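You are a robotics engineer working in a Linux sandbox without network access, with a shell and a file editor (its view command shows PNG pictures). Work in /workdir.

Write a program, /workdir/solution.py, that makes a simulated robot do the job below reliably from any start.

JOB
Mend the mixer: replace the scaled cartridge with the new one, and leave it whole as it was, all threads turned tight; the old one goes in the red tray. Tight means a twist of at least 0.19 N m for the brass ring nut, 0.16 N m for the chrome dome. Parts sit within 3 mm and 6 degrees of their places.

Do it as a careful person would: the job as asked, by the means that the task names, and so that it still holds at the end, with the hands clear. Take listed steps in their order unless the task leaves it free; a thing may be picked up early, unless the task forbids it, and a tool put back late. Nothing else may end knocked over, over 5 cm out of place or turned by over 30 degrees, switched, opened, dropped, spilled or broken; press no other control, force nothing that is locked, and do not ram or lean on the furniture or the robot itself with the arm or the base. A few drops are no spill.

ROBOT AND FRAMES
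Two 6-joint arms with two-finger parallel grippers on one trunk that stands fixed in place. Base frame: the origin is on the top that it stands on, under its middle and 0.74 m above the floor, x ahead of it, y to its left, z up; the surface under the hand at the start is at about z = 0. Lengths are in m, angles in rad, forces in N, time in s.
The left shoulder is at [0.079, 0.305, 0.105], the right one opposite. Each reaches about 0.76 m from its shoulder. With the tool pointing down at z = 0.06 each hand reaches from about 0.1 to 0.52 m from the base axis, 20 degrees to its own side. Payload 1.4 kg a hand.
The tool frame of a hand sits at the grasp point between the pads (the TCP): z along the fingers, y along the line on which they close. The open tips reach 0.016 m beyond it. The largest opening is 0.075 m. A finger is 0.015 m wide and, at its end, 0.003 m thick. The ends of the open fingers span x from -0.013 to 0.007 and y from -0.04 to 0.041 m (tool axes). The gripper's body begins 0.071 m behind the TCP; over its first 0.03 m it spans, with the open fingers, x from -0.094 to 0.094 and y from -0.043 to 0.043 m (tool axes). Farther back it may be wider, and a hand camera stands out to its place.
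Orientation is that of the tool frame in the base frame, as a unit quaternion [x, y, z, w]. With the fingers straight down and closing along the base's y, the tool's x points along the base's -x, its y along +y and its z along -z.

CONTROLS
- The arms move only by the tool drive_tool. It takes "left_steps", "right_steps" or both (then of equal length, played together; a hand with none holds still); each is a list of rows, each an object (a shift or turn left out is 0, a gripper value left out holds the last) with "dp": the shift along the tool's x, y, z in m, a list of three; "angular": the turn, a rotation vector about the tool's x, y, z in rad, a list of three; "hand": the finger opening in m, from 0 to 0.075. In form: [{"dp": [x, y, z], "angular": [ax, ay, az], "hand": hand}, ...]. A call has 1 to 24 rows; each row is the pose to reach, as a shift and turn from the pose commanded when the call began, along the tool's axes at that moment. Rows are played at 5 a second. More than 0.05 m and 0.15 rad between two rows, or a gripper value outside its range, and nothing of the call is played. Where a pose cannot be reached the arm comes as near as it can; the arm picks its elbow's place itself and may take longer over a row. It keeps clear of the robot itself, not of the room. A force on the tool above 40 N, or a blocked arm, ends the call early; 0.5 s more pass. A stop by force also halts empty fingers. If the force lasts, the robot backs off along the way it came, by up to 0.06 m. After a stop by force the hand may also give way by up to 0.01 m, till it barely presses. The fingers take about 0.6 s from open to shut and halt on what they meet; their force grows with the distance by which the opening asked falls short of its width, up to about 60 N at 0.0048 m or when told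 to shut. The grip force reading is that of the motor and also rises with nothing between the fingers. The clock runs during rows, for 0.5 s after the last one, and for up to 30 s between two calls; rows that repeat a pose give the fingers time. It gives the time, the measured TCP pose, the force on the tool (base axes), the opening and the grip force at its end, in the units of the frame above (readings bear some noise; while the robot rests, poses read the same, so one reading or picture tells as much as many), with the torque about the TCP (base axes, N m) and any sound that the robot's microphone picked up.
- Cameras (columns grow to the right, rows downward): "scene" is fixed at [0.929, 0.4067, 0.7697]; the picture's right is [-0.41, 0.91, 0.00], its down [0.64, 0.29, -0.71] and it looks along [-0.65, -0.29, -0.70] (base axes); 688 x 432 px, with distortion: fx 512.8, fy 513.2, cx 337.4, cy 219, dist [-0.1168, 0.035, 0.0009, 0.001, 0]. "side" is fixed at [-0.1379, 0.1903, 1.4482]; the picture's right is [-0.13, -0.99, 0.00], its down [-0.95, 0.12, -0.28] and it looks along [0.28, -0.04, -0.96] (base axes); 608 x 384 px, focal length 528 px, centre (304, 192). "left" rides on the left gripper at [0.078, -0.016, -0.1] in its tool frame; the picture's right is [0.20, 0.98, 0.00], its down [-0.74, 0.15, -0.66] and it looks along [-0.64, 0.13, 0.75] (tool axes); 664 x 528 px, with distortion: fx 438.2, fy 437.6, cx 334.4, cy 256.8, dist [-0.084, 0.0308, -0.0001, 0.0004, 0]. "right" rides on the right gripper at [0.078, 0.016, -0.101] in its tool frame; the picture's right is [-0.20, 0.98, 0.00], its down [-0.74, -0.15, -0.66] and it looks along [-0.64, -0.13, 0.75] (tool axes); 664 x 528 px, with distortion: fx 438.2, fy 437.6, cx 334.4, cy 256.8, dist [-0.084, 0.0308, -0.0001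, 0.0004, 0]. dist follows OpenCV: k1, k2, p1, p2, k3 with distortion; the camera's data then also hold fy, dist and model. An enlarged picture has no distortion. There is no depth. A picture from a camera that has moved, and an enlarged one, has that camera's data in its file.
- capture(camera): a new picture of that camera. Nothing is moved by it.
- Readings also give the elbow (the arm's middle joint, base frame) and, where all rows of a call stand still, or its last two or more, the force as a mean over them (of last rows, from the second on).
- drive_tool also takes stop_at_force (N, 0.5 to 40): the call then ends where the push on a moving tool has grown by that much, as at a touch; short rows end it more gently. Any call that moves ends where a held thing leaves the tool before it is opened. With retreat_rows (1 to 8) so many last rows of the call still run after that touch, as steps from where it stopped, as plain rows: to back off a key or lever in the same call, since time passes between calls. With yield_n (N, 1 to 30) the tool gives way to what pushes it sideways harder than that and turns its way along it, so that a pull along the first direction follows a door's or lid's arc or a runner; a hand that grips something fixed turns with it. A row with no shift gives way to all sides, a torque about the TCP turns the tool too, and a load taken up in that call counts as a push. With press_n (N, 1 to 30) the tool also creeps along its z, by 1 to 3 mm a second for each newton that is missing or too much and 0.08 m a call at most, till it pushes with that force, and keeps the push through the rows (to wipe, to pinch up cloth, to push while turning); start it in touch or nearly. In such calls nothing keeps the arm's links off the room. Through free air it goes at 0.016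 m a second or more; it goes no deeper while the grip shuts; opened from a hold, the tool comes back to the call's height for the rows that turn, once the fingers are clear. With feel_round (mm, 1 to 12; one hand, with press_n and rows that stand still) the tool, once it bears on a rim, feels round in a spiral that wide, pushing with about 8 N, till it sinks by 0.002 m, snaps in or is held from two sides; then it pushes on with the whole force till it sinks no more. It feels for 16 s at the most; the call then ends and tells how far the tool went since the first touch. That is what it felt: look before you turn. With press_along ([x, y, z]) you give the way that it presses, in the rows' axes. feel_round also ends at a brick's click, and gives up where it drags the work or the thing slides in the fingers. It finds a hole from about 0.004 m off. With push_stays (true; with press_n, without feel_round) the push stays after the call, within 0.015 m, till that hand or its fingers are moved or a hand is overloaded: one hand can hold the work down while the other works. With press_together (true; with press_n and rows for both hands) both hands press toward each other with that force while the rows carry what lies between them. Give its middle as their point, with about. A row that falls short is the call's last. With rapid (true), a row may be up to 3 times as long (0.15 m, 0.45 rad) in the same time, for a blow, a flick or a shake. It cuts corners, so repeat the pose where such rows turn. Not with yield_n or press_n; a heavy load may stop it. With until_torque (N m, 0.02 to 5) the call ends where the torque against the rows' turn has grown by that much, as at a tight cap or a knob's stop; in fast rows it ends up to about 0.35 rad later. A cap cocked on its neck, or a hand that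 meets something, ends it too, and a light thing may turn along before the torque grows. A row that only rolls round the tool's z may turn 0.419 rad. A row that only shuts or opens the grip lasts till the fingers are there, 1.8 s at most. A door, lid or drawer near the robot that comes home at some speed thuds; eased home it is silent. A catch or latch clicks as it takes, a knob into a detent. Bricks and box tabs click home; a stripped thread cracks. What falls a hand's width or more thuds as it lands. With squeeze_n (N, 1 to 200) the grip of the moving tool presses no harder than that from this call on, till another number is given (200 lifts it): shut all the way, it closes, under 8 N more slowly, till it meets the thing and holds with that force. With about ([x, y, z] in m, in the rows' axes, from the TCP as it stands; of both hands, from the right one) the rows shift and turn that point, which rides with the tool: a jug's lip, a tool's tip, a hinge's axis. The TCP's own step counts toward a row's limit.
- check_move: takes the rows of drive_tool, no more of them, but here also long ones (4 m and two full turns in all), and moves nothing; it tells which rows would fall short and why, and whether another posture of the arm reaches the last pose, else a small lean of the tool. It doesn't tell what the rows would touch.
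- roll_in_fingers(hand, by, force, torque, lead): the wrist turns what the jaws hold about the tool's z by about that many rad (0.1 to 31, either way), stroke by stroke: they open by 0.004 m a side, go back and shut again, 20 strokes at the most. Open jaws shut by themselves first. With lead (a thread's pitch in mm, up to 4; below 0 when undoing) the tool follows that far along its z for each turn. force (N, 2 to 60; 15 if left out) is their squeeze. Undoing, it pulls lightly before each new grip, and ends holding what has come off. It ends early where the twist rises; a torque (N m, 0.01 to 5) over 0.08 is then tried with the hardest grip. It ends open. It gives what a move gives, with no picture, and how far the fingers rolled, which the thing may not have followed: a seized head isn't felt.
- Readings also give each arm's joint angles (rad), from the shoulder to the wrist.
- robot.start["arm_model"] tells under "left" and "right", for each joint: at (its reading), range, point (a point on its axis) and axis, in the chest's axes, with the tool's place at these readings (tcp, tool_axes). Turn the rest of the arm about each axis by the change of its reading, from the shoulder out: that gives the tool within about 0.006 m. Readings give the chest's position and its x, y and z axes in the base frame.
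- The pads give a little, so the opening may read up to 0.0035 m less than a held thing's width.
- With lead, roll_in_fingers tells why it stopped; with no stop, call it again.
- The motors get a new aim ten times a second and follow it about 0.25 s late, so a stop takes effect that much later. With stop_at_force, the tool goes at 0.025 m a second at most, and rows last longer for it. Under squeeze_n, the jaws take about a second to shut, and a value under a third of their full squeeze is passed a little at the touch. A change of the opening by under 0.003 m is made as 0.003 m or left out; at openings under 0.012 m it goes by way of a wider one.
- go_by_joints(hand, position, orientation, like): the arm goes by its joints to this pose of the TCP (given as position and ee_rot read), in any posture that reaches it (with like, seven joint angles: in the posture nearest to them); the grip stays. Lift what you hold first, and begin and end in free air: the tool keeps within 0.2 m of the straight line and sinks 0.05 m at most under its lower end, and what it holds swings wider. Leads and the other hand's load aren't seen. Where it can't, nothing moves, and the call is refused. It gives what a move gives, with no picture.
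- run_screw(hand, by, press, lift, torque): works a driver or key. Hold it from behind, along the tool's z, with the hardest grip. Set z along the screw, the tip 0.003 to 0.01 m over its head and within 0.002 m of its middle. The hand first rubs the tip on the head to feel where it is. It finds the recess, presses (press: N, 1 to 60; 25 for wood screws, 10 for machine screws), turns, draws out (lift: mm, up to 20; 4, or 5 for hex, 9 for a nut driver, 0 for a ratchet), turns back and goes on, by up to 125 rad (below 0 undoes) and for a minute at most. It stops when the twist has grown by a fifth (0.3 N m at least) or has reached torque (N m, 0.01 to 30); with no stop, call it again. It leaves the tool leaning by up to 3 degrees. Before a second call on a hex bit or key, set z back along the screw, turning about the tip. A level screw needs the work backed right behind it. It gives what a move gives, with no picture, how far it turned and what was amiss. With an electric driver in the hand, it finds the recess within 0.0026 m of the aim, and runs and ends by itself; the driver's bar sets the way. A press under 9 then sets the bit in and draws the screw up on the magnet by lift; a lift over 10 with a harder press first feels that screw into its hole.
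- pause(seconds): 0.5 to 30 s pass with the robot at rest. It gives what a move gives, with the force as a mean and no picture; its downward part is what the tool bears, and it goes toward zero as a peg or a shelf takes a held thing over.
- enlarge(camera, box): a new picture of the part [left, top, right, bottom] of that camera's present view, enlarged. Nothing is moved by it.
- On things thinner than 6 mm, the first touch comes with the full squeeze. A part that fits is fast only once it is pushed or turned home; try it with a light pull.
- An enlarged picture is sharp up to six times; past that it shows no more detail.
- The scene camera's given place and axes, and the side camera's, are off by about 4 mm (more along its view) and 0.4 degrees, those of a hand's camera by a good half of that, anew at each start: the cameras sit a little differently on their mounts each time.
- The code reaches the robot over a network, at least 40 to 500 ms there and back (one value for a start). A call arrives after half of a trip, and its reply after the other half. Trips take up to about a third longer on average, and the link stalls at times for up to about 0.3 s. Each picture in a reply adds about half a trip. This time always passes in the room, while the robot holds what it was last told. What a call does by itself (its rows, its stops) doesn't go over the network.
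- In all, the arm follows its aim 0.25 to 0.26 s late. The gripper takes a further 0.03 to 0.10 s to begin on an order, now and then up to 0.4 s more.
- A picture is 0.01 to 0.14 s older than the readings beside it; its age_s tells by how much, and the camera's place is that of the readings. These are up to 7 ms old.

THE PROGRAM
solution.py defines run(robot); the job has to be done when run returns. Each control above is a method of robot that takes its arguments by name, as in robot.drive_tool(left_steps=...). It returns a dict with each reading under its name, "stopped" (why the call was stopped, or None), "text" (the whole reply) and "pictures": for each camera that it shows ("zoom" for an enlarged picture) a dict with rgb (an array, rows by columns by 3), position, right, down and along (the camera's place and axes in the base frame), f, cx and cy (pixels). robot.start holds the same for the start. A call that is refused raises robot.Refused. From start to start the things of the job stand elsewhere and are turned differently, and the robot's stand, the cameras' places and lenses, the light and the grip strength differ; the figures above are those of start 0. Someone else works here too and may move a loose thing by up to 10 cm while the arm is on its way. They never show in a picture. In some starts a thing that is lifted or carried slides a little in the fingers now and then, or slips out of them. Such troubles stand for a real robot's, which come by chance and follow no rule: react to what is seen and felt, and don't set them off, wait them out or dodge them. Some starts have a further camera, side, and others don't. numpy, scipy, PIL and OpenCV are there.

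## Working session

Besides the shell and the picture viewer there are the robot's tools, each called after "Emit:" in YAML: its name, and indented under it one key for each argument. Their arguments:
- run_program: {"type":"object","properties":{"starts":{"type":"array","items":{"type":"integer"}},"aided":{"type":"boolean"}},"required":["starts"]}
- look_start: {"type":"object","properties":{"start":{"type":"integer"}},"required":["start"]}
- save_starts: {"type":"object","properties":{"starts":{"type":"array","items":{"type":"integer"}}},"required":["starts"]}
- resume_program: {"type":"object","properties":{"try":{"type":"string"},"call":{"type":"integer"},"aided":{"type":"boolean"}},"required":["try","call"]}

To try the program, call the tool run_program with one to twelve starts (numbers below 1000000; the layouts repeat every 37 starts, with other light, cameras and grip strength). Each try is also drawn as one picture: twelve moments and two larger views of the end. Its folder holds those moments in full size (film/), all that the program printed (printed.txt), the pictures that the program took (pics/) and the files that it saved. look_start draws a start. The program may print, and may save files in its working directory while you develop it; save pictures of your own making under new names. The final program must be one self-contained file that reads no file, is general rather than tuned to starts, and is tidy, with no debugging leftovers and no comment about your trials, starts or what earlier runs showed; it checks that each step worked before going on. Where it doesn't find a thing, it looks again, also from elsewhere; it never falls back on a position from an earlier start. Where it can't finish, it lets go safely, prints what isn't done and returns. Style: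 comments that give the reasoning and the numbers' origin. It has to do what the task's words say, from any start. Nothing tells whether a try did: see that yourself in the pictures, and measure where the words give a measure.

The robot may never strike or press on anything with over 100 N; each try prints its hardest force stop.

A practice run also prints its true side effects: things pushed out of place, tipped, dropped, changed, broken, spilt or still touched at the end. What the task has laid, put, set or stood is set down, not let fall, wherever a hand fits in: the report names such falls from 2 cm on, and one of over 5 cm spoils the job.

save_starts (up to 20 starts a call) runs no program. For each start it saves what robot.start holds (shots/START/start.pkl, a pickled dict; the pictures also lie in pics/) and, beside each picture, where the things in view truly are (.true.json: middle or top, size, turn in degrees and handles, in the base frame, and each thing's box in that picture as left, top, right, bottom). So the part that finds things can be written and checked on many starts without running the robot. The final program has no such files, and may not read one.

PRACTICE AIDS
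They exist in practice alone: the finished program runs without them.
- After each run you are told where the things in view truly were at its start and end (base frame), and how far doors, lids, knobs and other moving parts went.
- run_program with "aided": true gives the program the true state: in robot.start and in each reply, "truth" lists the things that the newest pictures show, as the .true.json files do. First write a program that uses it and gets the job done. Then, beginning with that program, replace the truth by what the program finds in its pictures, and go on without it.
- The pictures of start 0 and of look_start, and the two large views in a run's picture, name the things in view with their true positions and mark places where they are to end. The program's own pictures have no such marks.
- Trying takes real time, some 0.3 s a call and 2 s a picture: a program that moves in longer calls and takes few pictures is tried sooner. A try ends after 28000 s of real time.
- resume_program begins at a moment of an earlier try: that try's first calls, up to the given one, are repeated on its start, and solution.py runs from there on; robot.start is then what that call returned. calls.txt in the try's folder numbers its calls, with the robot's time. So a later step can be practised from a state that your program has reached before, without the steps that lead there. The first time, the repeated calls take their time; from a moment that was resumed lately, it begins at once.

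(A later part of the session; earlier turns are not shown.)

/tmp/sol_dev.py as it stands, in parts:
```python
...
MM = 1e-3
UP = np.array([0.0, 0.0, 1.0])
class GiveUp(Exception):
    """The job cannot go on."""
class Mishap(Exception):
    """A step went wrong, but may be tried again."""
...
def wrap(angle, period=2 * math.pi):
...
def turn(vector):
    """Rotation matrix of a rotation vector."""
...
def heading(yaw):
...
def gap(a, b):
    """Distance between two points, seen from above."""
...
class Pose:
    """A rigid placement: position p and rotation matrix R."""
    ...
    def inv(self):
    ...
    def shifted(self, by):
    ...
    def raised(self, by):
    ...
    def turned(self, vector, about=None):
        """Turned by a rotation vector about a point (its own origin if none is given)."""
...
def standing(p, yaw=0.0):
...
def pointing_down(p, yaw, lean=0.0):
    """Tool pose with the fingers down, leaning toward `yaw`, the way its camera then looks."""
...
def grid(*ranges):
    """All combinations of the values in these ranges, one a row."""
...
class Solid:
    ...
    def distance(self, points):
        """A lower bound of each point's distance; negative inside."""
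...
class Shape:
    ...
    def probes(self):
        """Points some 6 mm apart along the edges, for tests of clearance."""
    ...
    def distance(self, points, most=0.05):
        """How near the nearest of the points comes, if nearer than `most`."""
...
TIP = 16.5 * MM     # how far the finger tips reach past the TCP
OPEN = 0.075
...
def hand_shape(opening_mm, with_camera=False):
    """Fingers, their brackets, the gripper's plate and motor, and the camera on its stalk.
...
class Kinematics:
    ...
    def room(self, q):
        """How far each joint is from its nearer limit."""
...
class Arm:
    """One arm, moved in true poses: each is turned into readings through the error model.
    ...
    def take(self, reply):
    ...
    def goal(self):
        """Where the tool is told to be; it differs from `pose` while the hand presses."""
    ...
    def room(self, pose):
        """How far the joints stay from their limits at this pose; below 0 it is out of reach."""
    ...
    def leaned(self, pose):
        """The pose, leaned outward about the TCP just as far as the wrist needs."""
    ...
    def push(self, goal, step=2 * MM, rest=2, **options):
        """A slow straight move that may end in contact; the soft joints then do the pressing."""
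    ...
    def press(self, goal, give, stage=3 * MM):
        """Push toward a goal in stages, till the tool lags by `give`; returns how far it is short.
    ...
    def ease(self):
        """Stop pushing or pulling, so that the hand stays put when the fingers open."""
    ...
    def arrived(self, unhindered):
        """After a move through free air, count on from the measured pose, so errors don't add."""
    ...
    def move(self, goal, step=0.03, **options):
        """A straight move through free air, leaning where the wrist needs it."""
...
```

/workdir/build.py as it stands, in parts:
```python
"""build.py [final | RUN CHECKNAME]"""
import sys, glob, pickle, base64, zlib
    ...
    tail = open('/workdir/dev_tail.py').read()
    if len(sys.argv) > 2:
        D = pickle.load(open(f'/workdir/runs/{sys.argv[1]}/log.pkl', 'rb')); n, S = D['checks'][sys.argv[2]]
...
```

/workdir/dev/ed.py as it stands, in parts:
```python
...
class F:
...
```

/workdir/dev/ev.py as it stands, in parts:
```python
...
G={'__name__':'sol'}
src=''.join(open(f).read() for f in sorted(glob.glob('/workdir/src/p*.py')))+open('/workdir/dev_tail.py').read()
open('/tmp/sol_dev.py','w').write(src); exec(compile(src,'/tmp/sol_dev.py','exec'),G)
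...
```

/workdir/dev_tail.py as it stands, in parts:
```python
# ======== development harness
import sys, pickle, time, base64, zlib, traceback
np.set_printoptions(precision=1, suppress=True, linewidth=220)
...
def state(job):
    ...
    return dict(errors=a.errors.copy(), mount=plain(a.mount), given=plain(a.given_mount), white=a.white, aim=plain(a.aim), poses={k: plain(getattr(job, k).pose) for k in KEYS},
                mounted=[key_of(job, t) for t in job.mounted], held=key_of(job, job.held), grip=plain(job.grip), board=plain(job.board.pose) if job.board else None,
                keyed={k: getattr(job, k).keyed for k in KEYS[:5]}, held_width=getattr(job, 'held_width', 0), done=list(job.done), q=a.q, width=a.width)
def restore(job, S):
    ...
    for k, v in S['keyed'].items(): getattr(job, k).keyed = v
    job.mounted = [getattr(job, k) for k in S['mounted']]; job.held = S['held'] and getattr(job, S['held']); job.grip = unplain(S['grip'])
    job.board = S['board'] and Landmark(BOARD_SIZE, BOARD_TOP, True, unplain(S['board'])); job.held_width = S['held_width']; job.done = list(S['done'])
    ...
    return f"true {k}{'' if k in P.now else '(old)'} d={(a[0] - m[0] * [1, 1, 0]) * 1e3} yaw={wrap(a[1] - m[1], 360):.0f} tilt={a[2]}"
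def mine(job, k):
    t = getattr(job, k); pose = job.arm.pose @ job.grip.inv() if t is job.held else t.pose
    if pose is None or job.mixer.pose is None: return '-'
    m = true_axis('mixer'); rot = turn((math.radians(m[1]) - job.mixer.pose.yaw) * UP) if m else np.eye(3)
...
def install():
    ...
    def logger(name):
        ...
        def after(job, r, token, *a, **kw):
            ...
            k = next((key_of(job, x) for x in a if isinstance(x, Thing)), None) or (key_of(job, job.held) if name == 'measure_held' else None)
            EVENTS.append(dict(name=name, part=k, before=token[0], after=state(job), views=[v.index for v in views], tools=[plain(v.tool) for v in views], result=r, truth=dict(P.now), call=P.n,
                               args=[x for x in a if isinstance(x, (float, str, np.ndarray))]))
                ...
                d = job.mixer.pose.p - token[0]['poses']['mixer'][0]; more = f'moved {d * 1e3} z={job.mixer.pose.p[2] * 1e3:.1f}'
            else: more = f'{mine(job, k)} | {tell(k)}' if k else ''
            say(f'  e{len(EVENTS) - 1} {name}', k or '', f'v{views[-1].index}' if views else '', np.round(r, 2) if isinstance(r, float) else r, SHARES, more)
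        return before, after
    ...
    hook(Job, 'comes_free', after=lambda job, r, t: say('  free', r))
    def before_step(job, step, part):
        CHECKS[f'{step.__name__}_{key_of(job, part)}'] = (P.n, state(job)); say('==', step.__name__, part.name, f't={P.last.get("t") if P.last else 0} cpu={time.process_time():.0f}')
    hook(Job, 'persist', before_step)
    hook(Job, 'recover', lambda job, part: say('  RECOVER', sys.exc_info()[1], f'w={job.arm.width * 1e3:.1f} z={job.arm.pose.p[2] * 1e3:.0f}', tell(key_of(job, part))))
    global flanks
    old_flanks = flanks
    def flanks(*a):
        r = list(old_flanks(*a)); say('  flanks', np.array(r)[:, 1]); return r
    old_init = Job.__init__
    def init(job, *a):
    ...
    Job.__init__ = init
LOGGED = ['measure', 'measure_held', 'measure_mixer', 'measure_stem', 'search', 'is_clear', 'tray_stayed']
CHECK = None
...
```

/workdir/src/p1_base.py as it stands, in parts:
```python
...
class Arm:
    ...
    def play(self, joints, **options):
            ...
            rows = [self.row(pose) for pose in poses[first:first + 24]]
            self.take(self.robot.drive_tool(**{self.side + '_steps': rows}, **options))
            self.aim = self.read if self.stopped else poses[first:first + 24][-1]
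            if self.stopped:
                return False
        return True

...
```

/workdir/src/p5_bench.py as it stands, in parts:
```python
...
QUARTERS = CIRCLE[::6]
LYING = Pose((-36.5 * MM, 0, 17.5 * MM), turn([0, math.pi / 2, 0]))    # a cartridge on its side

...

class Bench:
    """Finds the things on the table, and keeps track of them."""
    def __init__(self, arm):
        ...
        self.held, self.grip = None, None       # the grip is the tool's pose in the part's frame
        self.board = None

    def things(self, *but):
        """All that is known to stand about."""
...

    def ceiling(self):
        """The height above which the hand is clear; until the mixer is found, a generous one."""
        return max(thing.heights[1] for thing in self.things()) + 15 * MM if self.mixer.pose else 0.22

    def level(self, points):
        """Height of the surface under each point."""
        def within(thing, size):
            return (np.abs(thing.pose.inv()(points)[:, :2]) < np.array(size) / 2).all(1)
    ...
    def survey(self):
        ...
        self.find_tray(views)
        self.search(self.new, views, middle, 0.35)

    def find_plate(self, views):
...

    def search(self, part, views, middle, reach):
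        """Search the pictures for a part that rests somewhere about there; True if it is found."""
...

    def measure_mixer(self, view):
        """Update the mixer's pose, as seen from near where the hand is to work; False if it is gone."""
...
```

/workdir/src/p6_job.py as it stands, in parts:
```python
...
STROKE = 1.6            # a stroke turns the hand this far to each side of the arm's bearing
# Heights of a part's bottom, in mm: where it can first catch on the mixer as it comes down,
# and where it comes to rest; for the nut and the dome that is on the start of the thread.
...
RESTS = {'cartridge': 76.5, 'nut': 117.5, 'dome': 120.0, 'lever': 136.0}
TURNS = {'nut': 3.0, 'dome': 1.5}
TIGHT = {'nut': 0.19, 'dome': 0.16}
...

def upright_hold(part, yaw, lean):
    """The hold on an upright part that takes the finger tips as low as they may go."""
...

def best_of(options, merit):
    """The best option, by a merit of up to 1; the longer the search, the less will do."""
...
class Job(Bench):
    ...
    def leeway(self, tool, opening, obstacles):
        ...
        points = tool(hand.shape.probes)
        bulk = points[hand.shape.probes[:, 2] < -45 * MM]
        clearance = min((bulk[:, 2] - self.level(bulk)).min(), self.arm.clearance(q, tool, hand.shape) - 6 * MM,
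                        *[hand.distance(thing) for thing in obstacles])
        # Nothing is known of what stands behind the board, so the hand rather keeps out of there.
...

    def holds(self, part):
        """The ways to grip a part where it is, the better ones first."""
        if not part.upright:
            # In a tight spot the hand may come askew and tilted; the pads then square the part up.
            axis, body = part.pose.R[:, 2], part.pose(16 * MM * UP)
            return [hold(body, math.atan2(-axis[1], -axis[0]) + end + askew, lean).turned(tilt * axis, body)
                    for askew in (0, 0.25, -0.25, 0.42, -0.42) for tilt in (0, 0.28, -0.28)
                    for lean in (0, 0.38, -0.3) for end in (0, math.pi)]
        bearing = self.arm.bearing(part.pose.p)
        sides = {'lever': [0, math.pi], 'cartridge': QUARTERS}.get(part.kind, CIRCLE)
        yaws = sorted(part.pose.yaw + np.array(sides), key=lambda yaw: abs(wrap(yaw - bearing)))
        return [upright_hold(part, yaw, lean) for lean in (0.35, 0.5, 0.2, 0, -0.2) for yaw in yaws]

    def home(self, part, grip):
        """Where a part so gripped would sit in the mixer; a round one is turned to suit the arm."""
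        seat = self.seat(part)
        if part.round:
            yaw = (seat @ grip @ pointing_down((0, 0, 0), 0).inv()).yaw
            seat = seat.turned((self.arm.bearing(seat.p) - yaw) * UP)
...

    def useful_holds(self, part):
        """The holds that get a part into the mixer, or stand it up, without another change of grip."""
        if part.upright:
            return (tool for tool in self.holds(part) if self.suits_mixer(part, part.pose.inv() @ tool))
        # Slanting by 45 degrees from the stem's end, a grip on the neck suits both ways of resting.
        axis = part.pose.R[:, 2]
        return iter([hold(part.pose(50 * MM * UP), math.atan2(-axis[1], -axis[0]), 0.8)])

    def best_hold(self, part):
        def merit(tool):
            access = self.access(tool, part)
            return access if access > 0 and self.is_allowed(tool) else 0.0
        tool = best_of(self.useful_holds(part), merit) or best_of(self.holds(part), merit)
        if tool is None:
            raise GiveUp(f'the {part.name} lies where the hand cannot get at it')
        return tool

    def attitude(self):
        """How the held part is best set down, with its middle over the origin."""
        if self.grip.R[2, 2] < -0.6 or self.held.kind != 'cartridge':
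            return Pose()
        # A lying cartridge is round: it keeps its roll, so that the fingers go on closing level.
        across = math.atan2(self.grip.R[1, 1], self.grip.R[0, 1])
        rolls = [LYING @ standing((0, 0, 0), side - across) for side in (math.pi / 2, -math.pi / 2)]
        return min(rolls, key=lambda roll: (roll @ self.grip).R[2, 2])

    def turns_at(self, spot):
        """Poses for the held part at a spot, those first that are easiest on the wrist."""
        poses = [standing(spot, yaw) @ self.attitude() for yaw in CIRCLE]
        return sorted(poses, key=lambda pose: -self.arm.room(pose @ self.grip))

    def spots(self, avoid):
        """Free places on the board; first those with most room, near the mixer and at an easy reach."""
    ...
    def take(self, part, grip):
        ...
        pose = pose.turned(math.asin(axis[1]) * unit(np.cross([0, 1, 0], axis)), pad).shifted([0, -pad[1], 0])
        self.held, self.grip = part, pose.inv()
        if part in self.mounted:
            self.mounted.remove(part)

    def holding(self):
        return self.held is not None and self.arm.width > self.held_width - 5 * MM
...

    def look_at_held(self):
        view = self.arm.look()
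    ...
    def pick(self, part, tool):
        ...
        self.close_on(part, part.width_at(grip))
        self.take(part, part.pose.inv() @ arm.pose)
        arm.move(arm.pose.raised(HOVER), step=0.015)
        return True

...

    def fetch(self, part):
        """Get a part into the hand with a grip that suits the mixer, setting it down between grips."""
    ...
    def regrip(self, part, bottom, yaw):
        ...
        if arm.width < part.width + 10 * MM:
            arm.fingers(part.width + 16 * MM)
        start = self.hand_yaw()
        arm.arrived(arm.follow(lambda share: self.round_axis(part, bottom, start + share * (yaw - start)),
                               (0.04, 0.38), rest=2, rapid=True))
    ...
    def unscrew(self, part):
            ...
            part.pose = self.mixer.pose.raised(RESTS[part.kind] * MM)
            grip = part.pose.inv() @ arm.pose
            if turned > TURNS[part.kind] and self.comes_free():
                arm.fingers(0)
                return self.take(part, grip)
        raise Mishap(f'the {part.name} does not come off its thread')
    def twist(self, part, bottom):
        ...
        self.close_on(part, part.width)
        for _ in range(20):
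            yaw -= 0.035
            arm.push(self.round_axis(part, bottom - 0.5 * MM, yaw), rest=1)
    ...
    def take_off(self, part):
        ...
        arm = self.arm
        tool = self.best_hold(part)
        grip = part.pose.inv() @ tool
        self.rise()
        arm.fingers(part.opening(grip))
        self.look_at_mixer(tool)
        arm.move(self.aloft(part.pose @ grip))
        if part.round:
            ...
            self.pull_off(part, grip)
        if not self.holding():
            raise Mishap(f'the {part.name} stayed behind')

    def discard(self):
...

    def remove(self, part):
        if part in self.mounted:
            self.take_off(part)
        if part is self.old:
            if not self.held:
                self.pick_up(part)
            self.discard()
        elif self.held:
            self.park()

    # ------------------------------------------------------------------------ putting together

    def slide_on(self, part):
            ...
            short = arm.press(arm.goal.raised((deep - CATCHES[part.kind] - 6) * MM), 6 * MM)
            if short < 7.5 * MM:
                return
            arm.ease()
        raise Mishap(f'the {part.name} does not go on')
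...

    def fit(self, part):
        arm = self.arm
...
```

```bash
cd /workdir && cp -r src old/src_033 && cd dev && cat > e30.py <<'E'
from ed import *
with F('p1') as f:
    f.sub("""            self.take(self.robot.drive_tool(**{self.side + '_steps': rows}, **options))
            self.aim = self.read if""", """            try:
                self.take(self.robot.drive_tool(**{self.side + '_steps': rows}, **options))
            except self.robot.Refused as refusal:
                raise Mishap(f'a move was refused: {refusal}') from refusal
            self.aim = self.read if""")
with F('p5') as f:
    f.between("LYING = Pose(", "class Bench:", '''# How a part can rest other than upright: on its side, or upside down.  The small angles are
# those by which it tips till its flange and its body, or its cap and its handle, both bear.
TOPPLED = {'cartridge': [turn([0, math.pi / 2, 0])],
           'nut': [turn([0, math.pi / 2 + 0.12, 0]), turn([0, math.pi, 0])],
           'dome': [turn([0, math.pi / 2, 0]), turn([0, math.pi, 0])],
           'lever': [turn([0, math.pi + 0.06, 0]),
                     *[turn([0, 0.13, 0]) @ turn([side * math.pi / 2, 0, 0]) for side in (-1, 1)]]}
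# Heights of a part's bottom, in mm: where it can first catch on the mixer as it comes down,
# and where it comes to rest; for the nut and the dome that is on the start of the thread.
CATCHES = {'cartridge': 118.0, 'nut': 133.5, 'dome': 130.0, 'lever': 149.5}
RESTS = {'cartridge': 76.5, 'nut': 117.5, 'dome': 120.0, 'lever': 136.0}
SURE = 0.4      # a part that is there has 0.45 to 0.75 of its edges borne out, chance gives 0.35


class Part(Thing):
    """A part of the mixer: its width where it is gripped, and how low the finger tips may go."""

    def __init__(self, name, kind, width, tips, colour=None):
        super().__init__(name, ROUND_CARTRIDGE if kind == 'cartridge' else assembly(kind))
        self.kind, self.width, self.tips, self.colour = kind, width * MM, tips * MM, colour
        self.round = kind in ('dome', 'nut')
        self.centre = self.shape.corners[:, 2].max() / 2 * UP
        self.keyed = True       # whether its turn about its own axis is known

    @property
    def upright(self):
        return self.pose.tilt < 0.6

    @property
    def middle(self):
        return self.pose(self.centre)

    def width_at(self, grip):
        """What the fingers shut on; a cartridge may be held by its body, its neck or its stem."""
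        if self.kind != 'cartridge':
            return self.width
        height = grip(PAD)[2]
        return 35 * MM if height < 36 * MM else 24 * MM if height < 57 * MM else self.width

    def opening(self, grip):
        """How far the fingers open for a grip: wide, but no wider than needed round a lying part."""
        askew = abs(grip.R[2, 1])
        return min(OPEN, self.width_at(grip) + (26 * MM if self.upright else 13 * MM + 24 * MM * askew))

    def rested(self, R):
        """The pose so turned in which it touches the plane z = 0, its middle over the origin."""
        return Pose([*-(R @ self.centre)[:2], -(self.shape.corners @ R[2]).min()], R)

    def resting(self, rotations):
        """Its poses at rest with these rotations, and with every yaw that makes a difference."""
        return [standing((0, 0, 0), yaw) @ self.rested(R) for R in rotations
                for yaw in (CIRCLE if self.kind == 'lever' or abs(R[2, 2]) < 0.9 else [0])]

    def trust(self, views, pose, share):
        """The share of edges borne out, raised or lowered by whether the part's colour shows."""
        if self.colour is None:
            return share
        inside = pose(0.75 * self.shape.probes + 0.25 * self.centre)
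        hits = np.concatenate([view.sample(view.colours[self.colour], view.project(inside))[view.sees(inside)]
                               for view in views])
        return share + np.interp(hits.sum() / (len(hits) + 1), [0.1, 0.35], [-0.2, 0.1])


def flank(view, place, side):
    """How far, in mm, the outline of the new cartridge standing there reaches to that side."""
    red, _, blue = view.tones.transpose(2, 0, 1)
    radii = np.arange(15.5, 22, 0.25)
    points = place + (radii[:, None, None] * heading(side) + np.arange(8, 33)[:, None] * UP) * MM
    drops = -np.gradient(view.sample(blue - red, view.project(points)).mean(1))[None]
    return best_peaks(radii, drops, (drops > 0.4 * drops.max()) * radii)[0][0]


''')
    f.sub("""        self.board = None

    def things""", """        self.lost = None                        # a part whose pose is only a guess
        self.board = None

    def things""")
    f.between("    def ceiling(self):", "    def level(self", '''    def ceiling(self):
        """The height above which the hand is clear; a generous one while the mixer's top is unknown."""
        if self.mixer.pose is None or self.lost:
            return 0.22 if self.mixer.pose is None else 0.205
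        return max(thing.heights[1] for thing in self.things()) + 15 * MM

''')
    f.sub("""        self.search(self.new, views, middle, 0.35)
""", """        self.new.keyed = False
        for _, pose in self.search(self.new, views, middle, 0.35)[:1]:
            self.new.pose = pose
""")
    f.between("    def search(self, part, views", "    def measure_mixer(", '''    def sift(self, part, found):
        """Refine the best of some (score, pose, views); returns (trust, pose), the best first."""
        others, kept = self.things(part), []
        for _, pose, views in sorted(found, key=lambda entry: -entry[0])[:6]:
            resting = self.rests(part, pose)
            options = [refine(views, part.shape, pose, level_freedom(4 * MM, 1 * MM, 0.15), others)] * resting
            # It may lean on something; that reading needs the better evidence.
            loose, share = refine(views, part.shape, pose, np.diag([4 * MM] * 3 + [0.15] * 3), others,
                                  np.array([4, 3, 2, 1.5, 0.8, 0.8]) * MM)
            pose, share = max(options + [(loose, share - 0.05 * resting)], key=lambda entry: entry[1])
            kept.append((part.trust(views, pose, share), pose))
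        return sorted((entry for entry in kept if entry[0] > SURE - 0.05), key=lambda entry: -entry[0])

    def search(self, part, views, middle, reach):
        """Where in the pictures a part seems to rest, somewhere about there."""
        plan = Plan(views, middle, reach, 20 * MM)
        likely = plan.share(part.colour) > 0.5 if part.colour else plan.share('green') < 0.55
        cells = plan.cells[likely & plan.seen.any(0)]
        cells = np.concatenate([cells + [x, y, 0] for x in (0, 2 * MM) for y in (0, 2 * MM)])
        cells[:, 2] = self.level(cells)
        tiles, others, found = np.round(cells[:, :2] / 0.06), self.things(part), []
        ways = part.resting([np.eye(3), *TOPPLED[part.kind]])
        for tile in np.unique(tiles, axis=0):
            inside = cells[(tiles == tile).all(1)]
            centre = inside.mean(0)
            near = sorted((view for view in views if self.shown(view, centre[None] + 20 * MM * UP, part)[0]),
                          key=lambda view: np.linalg.norm(view.camera.p - centre))[:3]
            if near:
                poses = [pose.shifted(centre) for pose in ways]
                found += [(*entry, near) for entry in scan(near, part.shape, poses, inside - centre, 2 * MM, others)[:3]]
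        return self.sift(part, found)

    def search_top(self, part, views):
        """Where in the pictures a part seems to have caught on top of the mixer."""
        tilts = [np.zeros(3)] + [tilt * heading(yaw) for tilt in (0.2, 0.4) for yaw in CIRCLE[::3]]
        yaws = np.arange(-0.6, 0.61, 0.15) if part is self.lever else [0]
        poses = [self.mixer.pose.raised(height * MM).turned(yaw * UP) for yaw in yaws
                 for height in np.arange(RESTS[part.kind] + 2, CATCHES[part.kind] + 7, 7)]
        poses = [pose.turned(tilt, pose(part.centre)) for pose in poses for tilt in tilts]
        steps = np.arange(-4, 5) * 2 * MM
        found = scan(views, part.shape, poses, grid(steps, steps, steps[3:6]), 2 * MM, self.things(part))
        return self.sift(part, [(*entry, views) for entry in found])

    # ------------------------------------------------------------------------ looking closely

    def rests(self, part, pose):
        """Whether a part in this pose lies on the surface in one of the ways in which it can rest."""
        lowest = pose(part.shape.corners)[:, 2].min() - self.level(pose(part.centre)[None])[0]
        ups = [R[2] for R in (np.eye(3), *TOPPLED[part.kind])]
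        if part.kind == 'lever':
            return abs(lowest) < 6 * MM and any(up @ pose.R[2] > math.cos(0.1) for up in ups)
        return abs(lowest) < 6 * MM and any(abs(math.acos(up[2]) - pose.tilt) < 0.1 for up in ups)

    def measure(self, part, view):
        """Update a loose part's pose from a close picture; False if it is not there."""
        others, pose = self.things(part), part.pose
        freedom = level_freedom(3 * MM, 0.7 * MM, 0.06)
        if self.rests(part, pose):
            pose = pose.raised(self.level(part.middle[None])[0] - part.heights[0])
        else:
            freedom[3:5, 3:5] = 0.05 * np.eye(2)
        turns = [-0.12, -0.06, 0, 0.06, 0.12]
        if abs(pose.R[2, 2]) > 0.9 and part is not self.lever:
            turns, freedom[5] = [0], 0.0
        poses = [pose.turned(yaw * UP, part.middle) for yaw in turns]
        pose = scan([view], part.shape, poses, level_shifts(9 * MM, 1.5 * MM), 1.5 * MM, others)[0][1]
        pose, share = refine([view], part.shape, pose, freedom, others)
        if part.trust([view], pose, share) > SURE:
            part.pose = pose
        return part.pose is pose

''')
with F('p6') as f:
    f.between("# Heights of a part's bottom, in mm", "TURNS = ", "")
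    f.between("def upright_hold(", "def best_of(", '''def tips_below(lean):
    """How far the finger tips reach below the pads' middle."""
    return (TIP - PAD[2]) * math.cos(lean) + 6.5 * MM * abs(math.sin(lean))


def upright_hold(part, yaw, lean, higher=0.0):
    """The hold on an upright part that takes the finger tips as low as they may go."""
    return part.pose @ hold((part.tips + higher + tips_below(lean)) * UP, yaw - part.pose.yaw, lean)


''')
    f.sub("""        bulk = points[hand.shape.probes[:, 2] < -45 * MM]
        clearance = min((bulk[:, 2] - self.level(bulk)).min(), self.arm.clearance(q, tool, hand.shape) - 6 * MM,
""", """        # The finger tips may come close to the surface; the rest of the hand should not.
        heights = points[:, 2] - self.level(points) + 10 * MM * (hand.shape.probes[:, 2] > -45 * MM)
        clearance = min(heights.min(), self.arm.clearance(q, tool, hand.shape) - 6 * MM,
""")
    f.between("    def holds(self, part):", "    def home(self", '''    def holds(self, part):
        """The ways to grip a part where it is, the better ones first."""
        bearing = self.arm.bearing(part.pose.p)
        sides = {'lever': [0, math.pi], 'cartridge': QUARTERS}.get(part.kind, CIRCLE)
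        yaws = sorted(part.pose.yaw + np.array(sides), key=lambda yaw: abs(wrap(yaw - bearing)))
        if part.upright:
            return [upright_hold(part, yaw, lean, higher) for higher in (0, 4 * MM)
                    for lean in (0.35, 0.5, 0.2, 0, -0.2) for yaw in yaws]
        axis = part.pose.R[:, 2]
        waist = part.pose(WAIST[part.kind] * MM * UP)
        if axis[2] < -0.8:
            return [hold(waist, yaw, lean) for lean in (0.85, 0.35, 0, -0.3) for yaw in yaws]
        # In a tight spot the hand may come askew and tilted; the pads then square the part up.
        return [hold(waist, math.atan2(-axis[1], -axis[0]) + end + askew, lean).turned(tilt * axis, waist)
                for askew in (0, 0.25, -0.25, 0.42, -0.42) for tilt in (0, 0.28, -0.28)
                for lean in (0, 0.38, -0.3) for end in (0, math.pi)]

''')
    f.between("    def useful_holds(self, part):", "    def best_hold(", '''    def useful_holds(self, part):
        """The holds that get a part into the mixer, or turn it a quarter of the way to upright."""
        axis = part.pose.R[:, 2]
        if part.upright:
            return (tool for tool in self.holds(part) if self.suits_mixer(part, part.pose.inv() @ tool))
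        if axis[2] < -0.8:
            return (tool for tool in self.holds(part) if tool.R[2, 2] > -0.7)
        # Slanting by 45 degrees from its top end, a grip suits both ways of resting.
        point, lean = (50 * MM, 0.8) if part.kind == 'cartridge' else (14 * MM, 0.87)
        return iter([hold(part.pose(point * UP), math.atan2(-axis[1], -axis[0]), lean)])

''')
    f.between("    def attitude(self):", "    def turns_at(", '''    def attitude(self):
        """How the held part is best set down: as near upright as the hand can follow it.

        From 0.16 rad off it settles by itself.  The fingers go on closing level.
        """
        grip, hand = self.grip, hand_shape(round(self.arm.width / MM), True)
        bulk = hand.corners[hand.corners[:, 2] < -45 * MM]
        for tilt in (0, 0.08, 0.16, math.pi / 2, math.pi / 2 + 0.1, math.pi):
            pose = min((self.held.rested(turn(way * tilt * grip.R[:, 1])) for way in (1, -1)),
                       key=lambda pose: (pose @ grip).R[2, 2])
            if (pose @ grip)(bulk)[:, 2].min() > 7 * MM:
                break
        return pose

''')
    f.sub("""        poses = [standing(spot, yaw) @ self.attitude() for yaw in CIRCLE]
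""", """        attitude = self.attitude()
        poses = [standing(spot, yaw) @ attitude for yaw in CIRCLE]
""")
    f.sub("""        self.held, self.grip = part, pose.inv()
        if part""", """        self.held, self.grip, self.lost = part, pose.inv(), None
        if part""")
    f.between("    def look_at_held(self):", "    def fetch(self", '''    def still_holding(self):
        if not self.holding():
            raise Mishap(f'the {self.held.name} slipped out of the fingers')

    def look_at_held(self):
        self.still_holding()
        view = self.arm.look()
        if not self.measure_held(view):
            raise Mishap(f'the {self.held.name} is not in the fingers as it should be')
        return view

    def pick(self, part, tool):
        """Grip a loose part and lift it; False if it is not where it was taken to be."""
        arm, grip = self.arm, part.pose.inv() @ tool
        self.rise()
        arm.fingers(part.opening(grip))
        self.travel(tool.raised(HOVER))
        if not self.measure(part, arm.look()):
            return False
        tool = part.pose @ grip
        arm.move(tool.raised(25 * MM))
        arm.settle(tool, 1 * MM)
        try:
            self.close_on(part, part.width_at(grip))
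        except Mishap:
            arm.fingers(part.opening(grip))
            return False
        grip = part.pose.inv() @ arm.pose
        if part.round and self.is_on_top(part.pose.p) and not self.comes_free():
            self.mount(part)
            raise Mishap(f'the {part.name} is caught on its thread')
        self.take(part, grip)
        arm.move(arm.pose.raised(HOVER), step=0.015)
        return True

    def set_down(self, pose, free=8 * MM):
        """Lower the held part from its hover till it bears on the surface, and let go."""
        part = self.held
        self.arm.move((pose @ self.grip).raised(free), step=0.015)
        self.arm.press((pose @ self.grip).raised(-2 * MM), 3 * MM)
        self.still_holding()
        self.let_go()
        part.pose = standing(pose(part.centre) * [1, 1, 0] + (pose(part.shape.corners)[:, 2].min()) * UP,
                             pose.yaw) if pose.tilt < 0.2 else pose
        self.arm.move(self.arm.pose.raised(HOVER), step=0.015)

    def park(self):
        """Set the held part down on a free place on the board."""
        part, taken = self.held, []
        for _ in range(5):
            pose = self.parking(taken)
            spot = pose(part.centre) * [1, 1, 0] + BOARD_TOP * UP
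            if self.is_allowed(pose @ self.grip):
                self.travel((pose @ self.grip).raised(HOVER))
                self.still_holding()
                view = self.arm.look()
                known = self.measure_held(view)
                if self.is_clear(view, spot) or not known:
                    # Where it sits oddly in the fingers, the surface is felt for all the way.
                    return self.set_down(pose, 8 * MM if known else HOVER)
            taken.append(spot)
        raise GiveUp('the board is too crowded')

    def inspect(self, part, yaws, side=None):
        """An enlarged picture of an upright cartridge, with the hand turned to one of these yaws.

        If a side is given, the camera looks past it, along the tangent.  None if there is no room.
        """
        arm = self.arm
        for yaw in sorted(yaws, key=lambda yaw: abs(wrap(yaw - arm.bearing(part.pose.p)))):
            tool = arm.leaned(pointing_down(part.pose.p + 0.02 * heading(yaw) + 0.115 * UP, yaw))
            if side is not None:
                beside = ((tool @ arm.mount).p - part.pose.p) @ heading(side)
                tool = tool.shifted((17.5 * MM - beside) * heading(side))
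            if self.access(tool, part, OPEN) > 0:
                self.travel(tool)
                return arm.look(part.pose(45 * MM * UP), 40 * MM)
        return None

    def read_key(self, part):
        """Find how a standing cartridge is turned; False if it is no longer where it was.

        The rib is square to the stem, and seen side-on it widens the outline from 17.5 to 19.5 mm.
        """
        self.rise()
        self.arm.fingers(OPEN)
        view = self.inspect(part, CIRCLE)
        if view is None:
            return True
        if not self.measure(part, view):
            return False
        self.measure_stem(part, view)
        sides, unseen = part.pose.yaw + QUARTERS, []
        for side in sorted(sides, key=lambda side: -abs(math.sin(side - self.arm.bearing(part.pose.p)))):
            view = self.inspect(part, [side - math.pi / 2, side + math.pi / 2], side)
            if view is None:
                unseen.append(side)
                continue
            if not self.measure(part, view):
                return False
            self.measure_stem(part, view)
            if flank(view, part.pose.p, side) > 18.5:
                unseen = [side]
                break
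        if len(unseen) == 1:
            # The rib is a quarter turn from the cartridge's +x.
            quarters = round(wrap(unseen[0] - part.pose.yaw) / (math.pi / 2)) - 1
            part.pose, part.keyed = part.pose.turned(quarters * math.pi / 2 * UP), True
        return True

    def is_on_top(self, point):
        return gap(point, self.mixer.pose.p) < 0.06 and point[2] > 0.07

    def sightings(self, part):
        """Poses at which a part may be: where it was, then by searches farther and farther afield."""
        arm = self.arm
        if part.pose and part is not self.lost:
            yield part.pose
        self.lost, near = part, part.middle if part.pose else self.board.pose.p
        rounds = [(near, 0.13), (near, 0.2), (self.board.pose.p, 0.38)] * 2
        for seed, (middle, reach) in enumerate(rounds):
            self.rise()
            arm.fingers(OPEN)
            found = self.search(part, self.look_over(middle, reach, round(2 + 10 * reach), seed), middle, reach)
            if self.is_on_top(near):
                found += self.search_top(part, self.look_round(self.mixer.pose.p + 0.135 * UP))
            if part is self.new:
                part.keyed = False
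            for _, pose in sorted(found, key=lambda entry: -entry[0])[:2]:
                yield pose

    def look_round(self, point):
        """Pictures of a point from three sides, from as near as the hand may come."""
        arm, views = self.arm, []
        for yaw in arm.bearing(point) + np.array([-1.0, 0.0, 1.0]):
            self.travel(self.aloft(pointing_down(point - 0.03 * heading(yaw), yaw, 0.3)))
            views.append(arm.look())
        return views

    def pick_up(self, part):
        """Get a loose part into the hand from wherever it is, with the most useful grip there is."""
        for part.pose in self.sightings(part):
            if part.keyed or not (part.upright and self.rests(part, part.pose)) or self.read_key(part):
                tool = self.best_hold(part)
                if tool and self.pick(part, tool):
                    return
        raise GiveUp(f'the {part.name} is nowhere to be found where the hand can get at it')

''')
    f.sub("""        tool = best_of(self.useful_holds(part), merit) or best_of(self.holds(part), merit)
        if tool is None:
            raise GiveUp(f'the {part.name} lies where the hand cannot get at it')
        return tool
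""", """        return best_of(self.useful_holds(part), merit) or best_of(self.holds(part), merit)
""")
    f.sub("TURNS = {", "WAIST = {'cartridge': 16.0, 'nut': 5.0, 'dome': 4.0, 'lever': 9.0}   # mm up a toppled part's axis\nTURNS = {")
    f.sub("""    def holding(self):""", """    def mount(self, part):
        \"\"\"Note a part as being on the mixer.\"\"\"
        self.mounted.append(part)
        part.pose, self.lost = self.seat(part), None

    def holding(self):""")
    f.sub("""                arm.fingers(part.width + 16 * MM)
                return turned
""", """                if turned < TURNS[part.kind] - 0.75:
                    raise Mishap(f'the {part.name} is tight before it is home')
                return arm.fingers(part.width + 16 * MM)
""")
    f.sub("yaw -= 0.035", "yaw -= 0.025")
    f.sub("""        for _ in range(20):
            yaw""", """        for _ in range(28):
            yaw""")
    f.sub("""        grip = part.pose.inv() @ arm.pose
        arm.arrived(arm.push(arm.goal.raised(self.entry(part, grip).p[2] - arm.goal.p[2]), 4 * MM))
        self.take(part, grip)
""", """        self.take(part, part.pose.inv() @ arm.pose)
        arm.arrived(arm.push(arm.goal.raised(self.entry(part, self.grip).p[2] - arm.goal.p[2]), 4 * MM))
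""")
    f.sub("""        tool = self.best_hold(part)
        grip = part.pose.inv() @ tool
        self.rise()
""", """        tool = self.best_hold(part)
        if tool is None:
            raise GiveUp('the mixer stands where the hand cannot work on it')
        grip = part.pose.inv() @ tool
        self.rise()
""")
    f.sub("""        if not self.holding():
            raise Mishap(f'the {part.name} stayed behind')
""", """        self.still_holding()
""")
    f.between("    def remove(self, part):", "    # ------------------------------------------------------------------------ putting", '''    def remove(self, part):
        if part in self.mounted:
            self.take_off(part)
        else:
            self.pick_up(part)
        if part is self.old:
            self.discard()
        else:
            self.park()

''')
    f.sub("""            if short < 7.5 * MM:
                return
""", """            self.still_holding()
            if short < 7.5 * MM:
                return
""")
    f.between("    def fit(self, part):", None, '''    def press_home(self, part):
        """Press a push fit 13 mm past its seat: 35 N at most, and the arm is 9 mm short if it is home."""
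        arm = self.arm
        home = self.home(part, self.grip) @ self.grip
        short = arm.press(arm.goal.raised(home.p[2] - arm.goal.p[2] - 13 * MM), 12 * MM, 2 * MM)
        self.still_holding()
        if part is self.new and short > 12 * MM:
            raise Mishap(f'the {part.name} does not go home')

    def fit(self, part):
        arm = self.arm
        if part in self.mounted:
            self.take_off(part)
        self.fetch(part)
        self.slide_on(part)
        if not part.round and 'snap' not in arm.heard:
            self.press_home(part)
        self.let_go()
        self.mount(part)
        if part.round:
            self.screw_on(part)
        if part is self.lever and 'snap' not in arm.heard:
            self.thumb_down()
        arm.move(arm.pose.raised(0.03), step=0.01)
        if part is self.lever:
            self.look_at_mixer(arm.pose)

    # ------------------------------------------------------------------------ the whole job

    def recover(self):
        """After a mishap, get the hand empty and clear, so that the next try starts afresh."""
        arm, part = self.arm, self.held
        arm.ease()
        if self.holding():
            if self.is_on_top(arm.pose.p):
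                arm.push(arm.pose.raised(max(0.0, self.entry(part, self.grip).p[2] - arm.pose.p[2])), 4 * MM)
            if part is self.new:
                part.keyed = False
            self.park()
        elif part:
            part.pose, self.held, self.lost = arm.pose @ self.grip.inv(), None, part
            arm.move(arm.pose.raised(0.03), step=0.01)
        else:
            arm.fingers(min(OPEN, arm.width + 20 * MM))
        self.rise()

    def persist(self, step, part):
        for attempt in range(6):
            try:
                if attempt:
                    self.recover()
                return step(part)
            except Mishap as mishap:
                print(f'Trying again: {mishap}.')
        raise GiveUp(f'the {part.name} gave trouble time and again')

    def mend(self):
        arm = self.arm
        if self.board is None:
            arm.move(arm.pose.raised(15 * MM))
            arm.move(arm.pose.raised(0.25 - arm.pose.p[2]))
            self.survey()
        steps = [(self.remove, part) for part in (self.lever, self.dome, self.nut, self.old)]
        steps += [(self.fit, part) for part in (self.new, self.nut, self.dome, self.lever)]
        for step, part in steps[len(self.done):]:
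            self.persist(step, part)
            self.done.append(part.name)


def run(robot):
    Job(Arm(robot, 'left')).mend()
''')
with F('dev_tail.py') as f:
    f.sub("""    hook(Job, 'recover', lambda job, part: say('  RECOVER', sys.exc_info()[1], f'w={job.arm.width * 1e3:.1f} z={job.arm.pose.p[2] * 1e3:.0f}', tell(key_of(job, part))))
    global flanks
    old_flanks = flanks
    def flanks(*a):
        r = list(old_flanks(*a)); say('  flanks', np.array(r)[:, 1]); return r
""", """    hook(Job, 'recover', lambda job: say('  RECOVER', LAST[-1], f'w={job.arm.width * 1e3:.1f} z={job.arm.pose.p[2] * 1e3:.0f}', tell(key_of(job, job.held))))
    Mishap.__init__ = lambda e, text: LAST.append(text)
    global flank
    old_flank = flank
    def flank(*a):
        r = old_flank(*a); say(f'  flank {r:.1f}'); return r
    rng = np.random.default_rng(int(abs(P.start['left_position'][0] * 1e4 + P.start['left_position'][1] * 1e7)))
    plan = DROPS(rng); say('drops', plan)
    def after_arrived(arm, r, token, *a):
        job = JOB
        if not job or not job.held or not job.holding(): return
        k = key_of(job, job.held); key = ('fit_' if len(job.done) > 3 else 'remove_') + k
        if key in plan and arm.pose.p[2] > job.taken_at + 0.02:
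            plan[key] -= 1
            if plan[key] < 0:
                del plan[key]; say('  DROP', key, mine(job, k))
                arm.take(P.drive_tool(left_steps=[{'hand': arm.width + 0.005}] * 3 + [{'hand': 0.0}] * 4)); arm.aim = arm.read
                raise Mishap('injected drop')
    hook(Arm, 'arrived', after=after_arrived)
    hook(Job, 'take', after=lambda job, *a: setattr(job, 'taken_at', job.arm.pose.p[2]))
""")
    f.sub("LOGGED = ['measure', 'measure_held', 'measure_mixer', 'measure_stem', 'search', 'is_clear', 'tray_stayed']", "LOGGED = ['measure', 'measure_held', 'measure_mixer', 'search', 'search_top', 'is_clear', 'tray_stayed']\nLAST = []\nDROPS = lambda rng: {}")
    f.sub("""            else: more = f'{mine(job, k)} | {tell(k)}' if k else ''
""", """            elif name.startswith('search'):
                more = ' ; '.join(f'{s:.2f} {mine(job, k, p)}' for s, p in r[:2]) + ' | ' + tell(k); r = len(r); SHARES.clear()
            else: more = f'{mine(job, k)} | {tell(k)}' if k else ''
""")
    f.sub("result=r, truth", "result=[(s, plain(p)) for s, p in r] if isinstance(r, list) else r, truth")
    f.sub("""def mine(job, k):
    t = getattr(job, k); pose = job.arm.pose @ job.grip.inv() if t is job.held else t.pose
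""", """def mine(job, k, pose=None):
    t = getattr(job, k); pose = pose or (job.arm.pose @ job.grip.inv() if t is job.held else t.pose)
""")
    f.sub("held=key_of(job, job.held), grip", "held=key_of(job, job.held), lost=job.lost and key_of(job, job.lost), grip")
    f.sub("job.grip = unplain(S['grip'])", "job.grip = unplain(S['grip']); job.lost = S.get('lost') and getattr(job, S['lost'])")
with F('build.py') as f:
    f.sub("    if len(sys.argv) > 2:", "    if os.environ.get('DROPS'): tail = tail.replace('DROPS = lambda rng: {}', 'DROPS = lambda rng: ' + os.environ['DROPS'])\n    if len(sys.argv) > 2:")
    f.sub("import sys,", "import os, sys,")
E
python e30.py && cd .. && python build.py && grep -n "LYING\|self.find(" src/*.py; cat > dev/d22.py <<'E'
from ev import *
import time
for run in ('033_start5','033_start10','033_start16','033_start18','033_start3'):
    for i in events(run,'search'):
        job,V,e=event(run,i); part=getattr(job,e['part']); t=time.time()
        G['P']=type('P',(),dict(truth=e['truth'],now=e['truth'])); 
        if 'mixer' not in e['truth']: e['truth']['mixer']=[x for x in log(run)['events'] if 'mixer' in x['truth']][0]['truth']['mixer']
        r=job.search(part,V,*e['args'])
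        print(run,i,e['part'],f'{time.time()-t:.1f}s',[f'{s:.2f} '+mine(job,e['part'],p) for s,p in r[:3]],tell(e['part']))
        if run=='033_start5' and i<11:
            t=time.time(); r=job.search_top(part,V); print('   top',f'{time.time()-t:.1f}s',[f'{s:.2f} '+mine(job,e['part'],p) for s,p in r[:3]])
E
cd dev && python d22.py
```

```text
033_start5 0 new 1.2s ['0.66 mine d=[-134.81  162.51   10.96] yaw=179 tilt=0', '0.41 mine d=[-119.05  154.38   17.29] yaw=-22 tilt=90', '0.35 mine d=[-139.01  147.34   29.82] yaw=-109 tilt=83'] true new d=[-135.  161.   10.] yaw=-46 tilt=0Traceback (most recent call last):
  File "/workdir/dev/d22.py", line 11, in <module>
    t=time.time(); r=job.search_top(part,V); print('   top',f'{time.time()-t:.1f}s',[f'{s:.2f} '+mine(job,e['part'],p) for s,p in r[:3]])
                     ~~~~~~~~~~~~~~^^^^^^^^
  File "/tmp/sol_dev.py", line 1285, in search_top
    return self.sift(part, [(*entry, views) for entry in found])
           ~~~~~~~~~^^^^^^^^^^^^^^^^^^^^^^^^^^^^^^^^^^^^^^^^^^^^
  File "/tmp/sol_dev.py", line 1249, in sift
    options = [refine(views, part.shape, pose, level_freedom(4 * MM, 1 * MM, 0.15), others)] * resting
              ~~~~~~~~~~~~~~~~~~~~~~~~~~~~~~~~~~~~~~~~~~~~~~~~~~~~~~~~~~~~~~~~~~~~~~~~~~~~~~~^~~~~~~~~
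TypeError: can't multiply sequence by non-int of type 'numpy.bool'
```

```bash
cd /workdir/dev && cat > e31.py <<'E'
from ed import *
with F('p5') as f:
    f.between("            resting = self.rests(part, pose)", "            kept.append(", '''            best, share = refine(views, part.shape, pose, np.diag([4 * MM] * 3 + [0.15] * 3), others,
                                 np.array([4, 3, 2, 1.5, 0.8, 0.8]) * MM)
            if self.rests(part, pose):
                # That it leans on something needs better evidence than that it rests.
                level, level_share = refine(views, part.shape, pose, level_freedom(4 * MM, 1 * MM, 0.15), others)
                if level_share > share - 0.05:
                    best, share = level, level_share
''')
    f.sub("kept.append((part.trust(views, pose, share), pose))", "kept.append((part.trust(views, best, share), best))")
E
python e31.py; sed -i 's/i<11/0<i<11/' d22.py; python d22.py
```

```text
033_start5 0 new 1.1s ['0.66 mine d=[-134.81  162.51   10.96] yaw=179 tilt=0', '0.41 mine d=[-119.05  154.38   17.29] yaw=-22 tilt=90', '0.40 mine d=[-139.01  147.34   29.82] yaw=-109 tilt=83'] true new d=[-135.  161.   10.] yaw=-46 tilt=0
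033_start5 8 nut 0.0s [] true nut d=[  2.   1. 118.] yaw=11 tilt=18
   top 0.9s ['0.85 mine d=[  0.27  -1.31 125.72] yaw=1 tilt=19', '0.85 mine d=[  0.23  -1.31 125.74] yaw=-0 tilt=19', '0.85 mine d=[  0.25  -1.28 125.72] yaw=1 tilt=19']
033_start5 9 nut 0.1s [] true nut d=[  2.   1. 118.] yaw=11 tilt=18
   top 1.4s ['0.84 mine d=[  0.71  -0.51 125.94] yaw=-1 tilt=19', '0.84 mine d=[  0.73  -0.58 125.93] yaw=-2 tilt=19', '0.83 mine d=[  0.8   -0.59 125.85] yaw=-4 tilt=18']
033_start5 10 nut 2.4s ['0.71 mine d=[187.37 232.45  17.75] yaw=139 tilt=93', '0.49 mine d=[100.08 264.03  19.84] yaw=-121 tilt=97', '0.47 mine d=[ 78.68 286.39  -0.05] yaw=180 tilt=11'] true nut d=[  2.   1. 118.] yaw=11 tilt=18
   top 1.3s ['0.78 mine d=[ -0.37  -0.77 127.36] yaw=-1 tilt=19', '0.77 mine d=[ -0.5   -0.97 127.68] yaw=1 tilt=19', '0.77 mine d=[ -0.47  -0.84 127.55] yaw=-1 tilt=19']
033_start5 24 nut 0.0s [] true nut d=[ 26. 148.  50.] yaw=32 tilt=0
033_start5 25 nut 0.1s [] true nut d=[ 26. 148.  50.] yaw=32 tilt=0
033_start10 0 new 1.6s ['0.81 mine d=[-107.78  168.34   10.68] yaw=-178 tilt=0', '0.46 mine d=[-91.2  161.05  27.65] yaw=-31 tilt=90', '0.42 mine d=[-97.52 152.96  27.79] yaw=-45 tilt=90'] true new d=[-106.  166.   10.] yaw=47 tilt=0
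033_start10 24 nut 1.1s ['0.69 mine d=[-102.74 -308.11    9.05] yaw=180 tilt=8', '0.55 mine d=[-111.14 -296.76   28.81] yaw=-50 tilt=93', '0.52 mine d=[-110.97 -298.05   28.24] yaw=-21 tilt=94'] true nut d=[-100. -311.   10.] yaw=-34 tilt=0
033_start16 0 new 1.0s ['0.72 mine d=[-215.79  158.12   16.98] yaw=-163 tilt=90', '0.51 mine d=[-253.71  159.43   16.51] yaw=51 tilt=96', '0.47 mine d=[-235.92  142.07   19.95] yaw=107 tilt=92'] true new d=[-251.02  159.86   -7.  ] yaw=108 tilt=90
033_start16 14 new 1.1s ['0.71 mine d=[-204.01  152.43   17.28] yaw=-172 tilt=90', '0.48 mine d=[-198.9   162.29   17.25] yaw=28 tilt=90', '0.45 mine d=[-239.23  160.48   16.99] yaw=-2 tilt=90'] true new d=[-232.3   163.96   -7.  ] yaw=90 tilt=90
033_start16 31 nut 0.6s ['0.79 mine d=[ -59.33 -252.41    6.27] yaw=-164 tilt=2', '0.56 mine d=[ -59.91 -252.4    23.48] yaw=18 tilt=174', '0.45 mine d=[ -43.63 -265.42    9.97] yaw=-165 tilt=0'] true nut d=[ -66.3  -248.04   10.  ] yaw=-60 tilt=0
033_start18 0 new 1.4s ['0.71 mine d=[-166.68   61.12   22.94] yaw=81 tilt=90', '0.66 mine d=[-167.64   62.09   18.81] yaw=-88 tilt=90', '0.58 mine d=[-167.43   61.93   18.54] yaw=-85 tilt=89'] true new d=[-202.   65.   -3.] yaw=85 tilt=90
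033_start18 41 lever 26.9s ['0.72 mine d=[ -58.98 -161.34   13.01] yaw=-43 tilt=4', '0.61 mine d=[ -64.1  -157.23   14.65] yaw=-44 tilt=4'] true lever d=[ -55.83 -159.62   10.  ] yaw=-41 tilt=0
033_start3 0 new 1.7s ['0.68 mine d=[-163.04   32.69   17.45] yaw=-10 tilt=90', '0.51 mine d=[-163.37   31.54   17.14] yaw=-116 tilt=91', '0.47 mine d=[-218.27   38.97   17.74] yaw=168 tilt=90'] true new d=[-198.   35.   -8.] yaw=-95 tilt=90
```

```bash
cd /workdir/dev && cat > e32.py <<'E'
from ed import *
with F('p5') as f:
    f.between("    def sift(self, part, found):", "    def search(self, part, views", '''    def may_lean(self, part, pose):
        """Whether there is anything for a part in this pose to lean on, or to hang from."""
        there = Thing(part.name, part.shape, pose)
        return (np.ptp(self.level(pose(part.shape.corners))) > 0
                or any(there.distance(thing) < 5 * MM for thing in self.things(part)))

    def sift(self, part, found):
        """Refine the best of some (score, pose, views); returns (trust, pose), the best first."""
        others, fits, kept = self.things(part), [], []
        for _, pose, views in sorted(found, key=lambda entry: -entry[0])[:6]:
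            if self.rests(part, pose):
                fit, share = refine(views, part.shape, pose, level_freedom(4 * MM, 1 * MM, 0.15), others)
                fits.append((part.trust(views, fit, share), fit))
            if self.may_lean(part, pose):
                # With more freedom chance does better too, so such a fit counts for a little less.
                fit, share = refine(views, part.shape, pose, np.diag([4 * MM] * 3 + [0.15] * 3), others,
                                    np.array([4, 3, 2, 1.5, 0.8, 0.8]) * MM)
                fits.append((part.trust(views, fit, share - 0.07), fit))
        for trust, pose in sorted(fits, key=lambda entry: -entry[0]):
            if trust > SURE - 0.05 and all(gap(pose(part.centre), other(part.centre)) > 0.03 for _, other in kept):
                kept.append((trust, pose))
        return kept

''')
with F('dev_tail.py') as f:
    f.sub("""    def before_step(job, step, part):
""", """    def before_step(job, step, part):
        if len(job.done) >= STOP: raise GiveUp('stop')
""")
    f.sub("LAST = []", "LAST = []\nSTOP = 99")
with F('build.py') as f:
    f.sub("    if len(sys.argv) > 2:", "    if os.environ.get('STOP'): tail = tail.replace('STOP = 99', 'STOP = ' + os.environ['STOP'])\n    if len(sys.argv) > 2:")
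E
python e32.py; python d22.py | cut -c1-250; cd ..; DROPS="{'remove_lever': 0, 'remove_dome': 0}" STOP=2 python build.py
```

```text
033_start5 0 new 1.1s ['0.66 mine d=[-134.81  162.51   10.96] yaw=179 tilt=0'] true new d=[-135.  161.   10.] yaw=-46 tilt=0
033_start5 8 nut 0.0s [] true nut d=[  2.   1. 118.] yaw=11 tilt=18
   top 1.0s ['0.78 mine d=[  0.27  -1.31 125.72] yaw=1 tilt=19']
033_start5 9 nut 0.1s [] true nut d=[  2.   1. 118.] yaw=11 tilt=18
   top 1.4s ['0.77 mine d=[  0.71  -0.51 125.94] yaw=-1 tilt=19']
033_start5 10 nut 2.3s ['0.49 mine d=[100.08 264.03  19.84] yaw=-121 tilt=97', '0.48 mine d=[188.53 235.25  20.29] yaw=137 tilt=97', '0.47 mine d=[ 75.38 283.11  17.87] yaw=1 tilt=180'] true nut d=[  2.   1. 118.] yaw=11 tilt=18
   top 1.4s ['0.71 mine d=[ -0.37  -0.77 127.36] yaw=-1 tilt=19']
033_start5 24 nut 0.0s [] true nut d=[ 26. 148.  50.] yaw=32 tilt=0
033_start5 25 nut 0.1s [] true nut d=[ 26. 148.  50.] yaw=32 tilt=0
033_start10 0 new 1.6s ['0.81 mine d=[-107.78  168.34   10.68] yaw=-178 tilt=0'] true new d=[-106.  166.   10.] yaw=47 tilt=0
033_start10 24 nut 1.1s ['0.51 mine d=[-103.82 -306.03    9.91] yaw=179 tilt=0'] true nut d=[-100. -311.   10.] yaw=-34 tilt=0
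033_start16 0 new 1.0s ['0.72 mine d=[-215.79  158.12   16.98] yaw=-163 tilt=90', '0.44 mine d=[-253.71  159.43   16.51] yaw=51 tilt=96'] true new d=[-251.02  159.86   -7.  ] yaw=108 tilt=90
033_start16 14 new 1.0s ['0.71 mine d=[-204.01  152.43   17.28] yaw=-172 tilt=90', '0.45 mine d=[-239.23  160.48   16.99] yaw=-2 tilt=90'] true new d=[-232.3   163.96   -7.  ] yaw=90 tilt=90
033_start16 31 nut 0.5s ['0.73 mine d=[ -62.05 -252.19    8.15] yaw=-165 tilt=0'] true nut d=[ -66.3  -248.04   10.  ] yaw=-60 tilt=0
033_start18 0 new 1.3s ['0.62 mine d=[-167.33   63.2    18.31] yaw=-13 tilt=90'] true new d=[-202.   65.   -3.] yaw=85 tilt=90
033_start18 41 lever 26.8s ['0.54 mine d=[ -60.77 -164.     11.9 ] yaw=-45 tilt=0'] true lever d=[ -55.83 -159.62   10.  ] yaw=-41 tilt=0
033_start3 0 new 1.4s ['0.68 mine d=[-163.04   32.69   17.45] yaw=-10 tilt=90', '0.42 mine d=[-169.59   83.96   17.66] yaw=90 tilt=90'] true new d=[-198.   35.   -8.] yaw=-95 tilt=90
```

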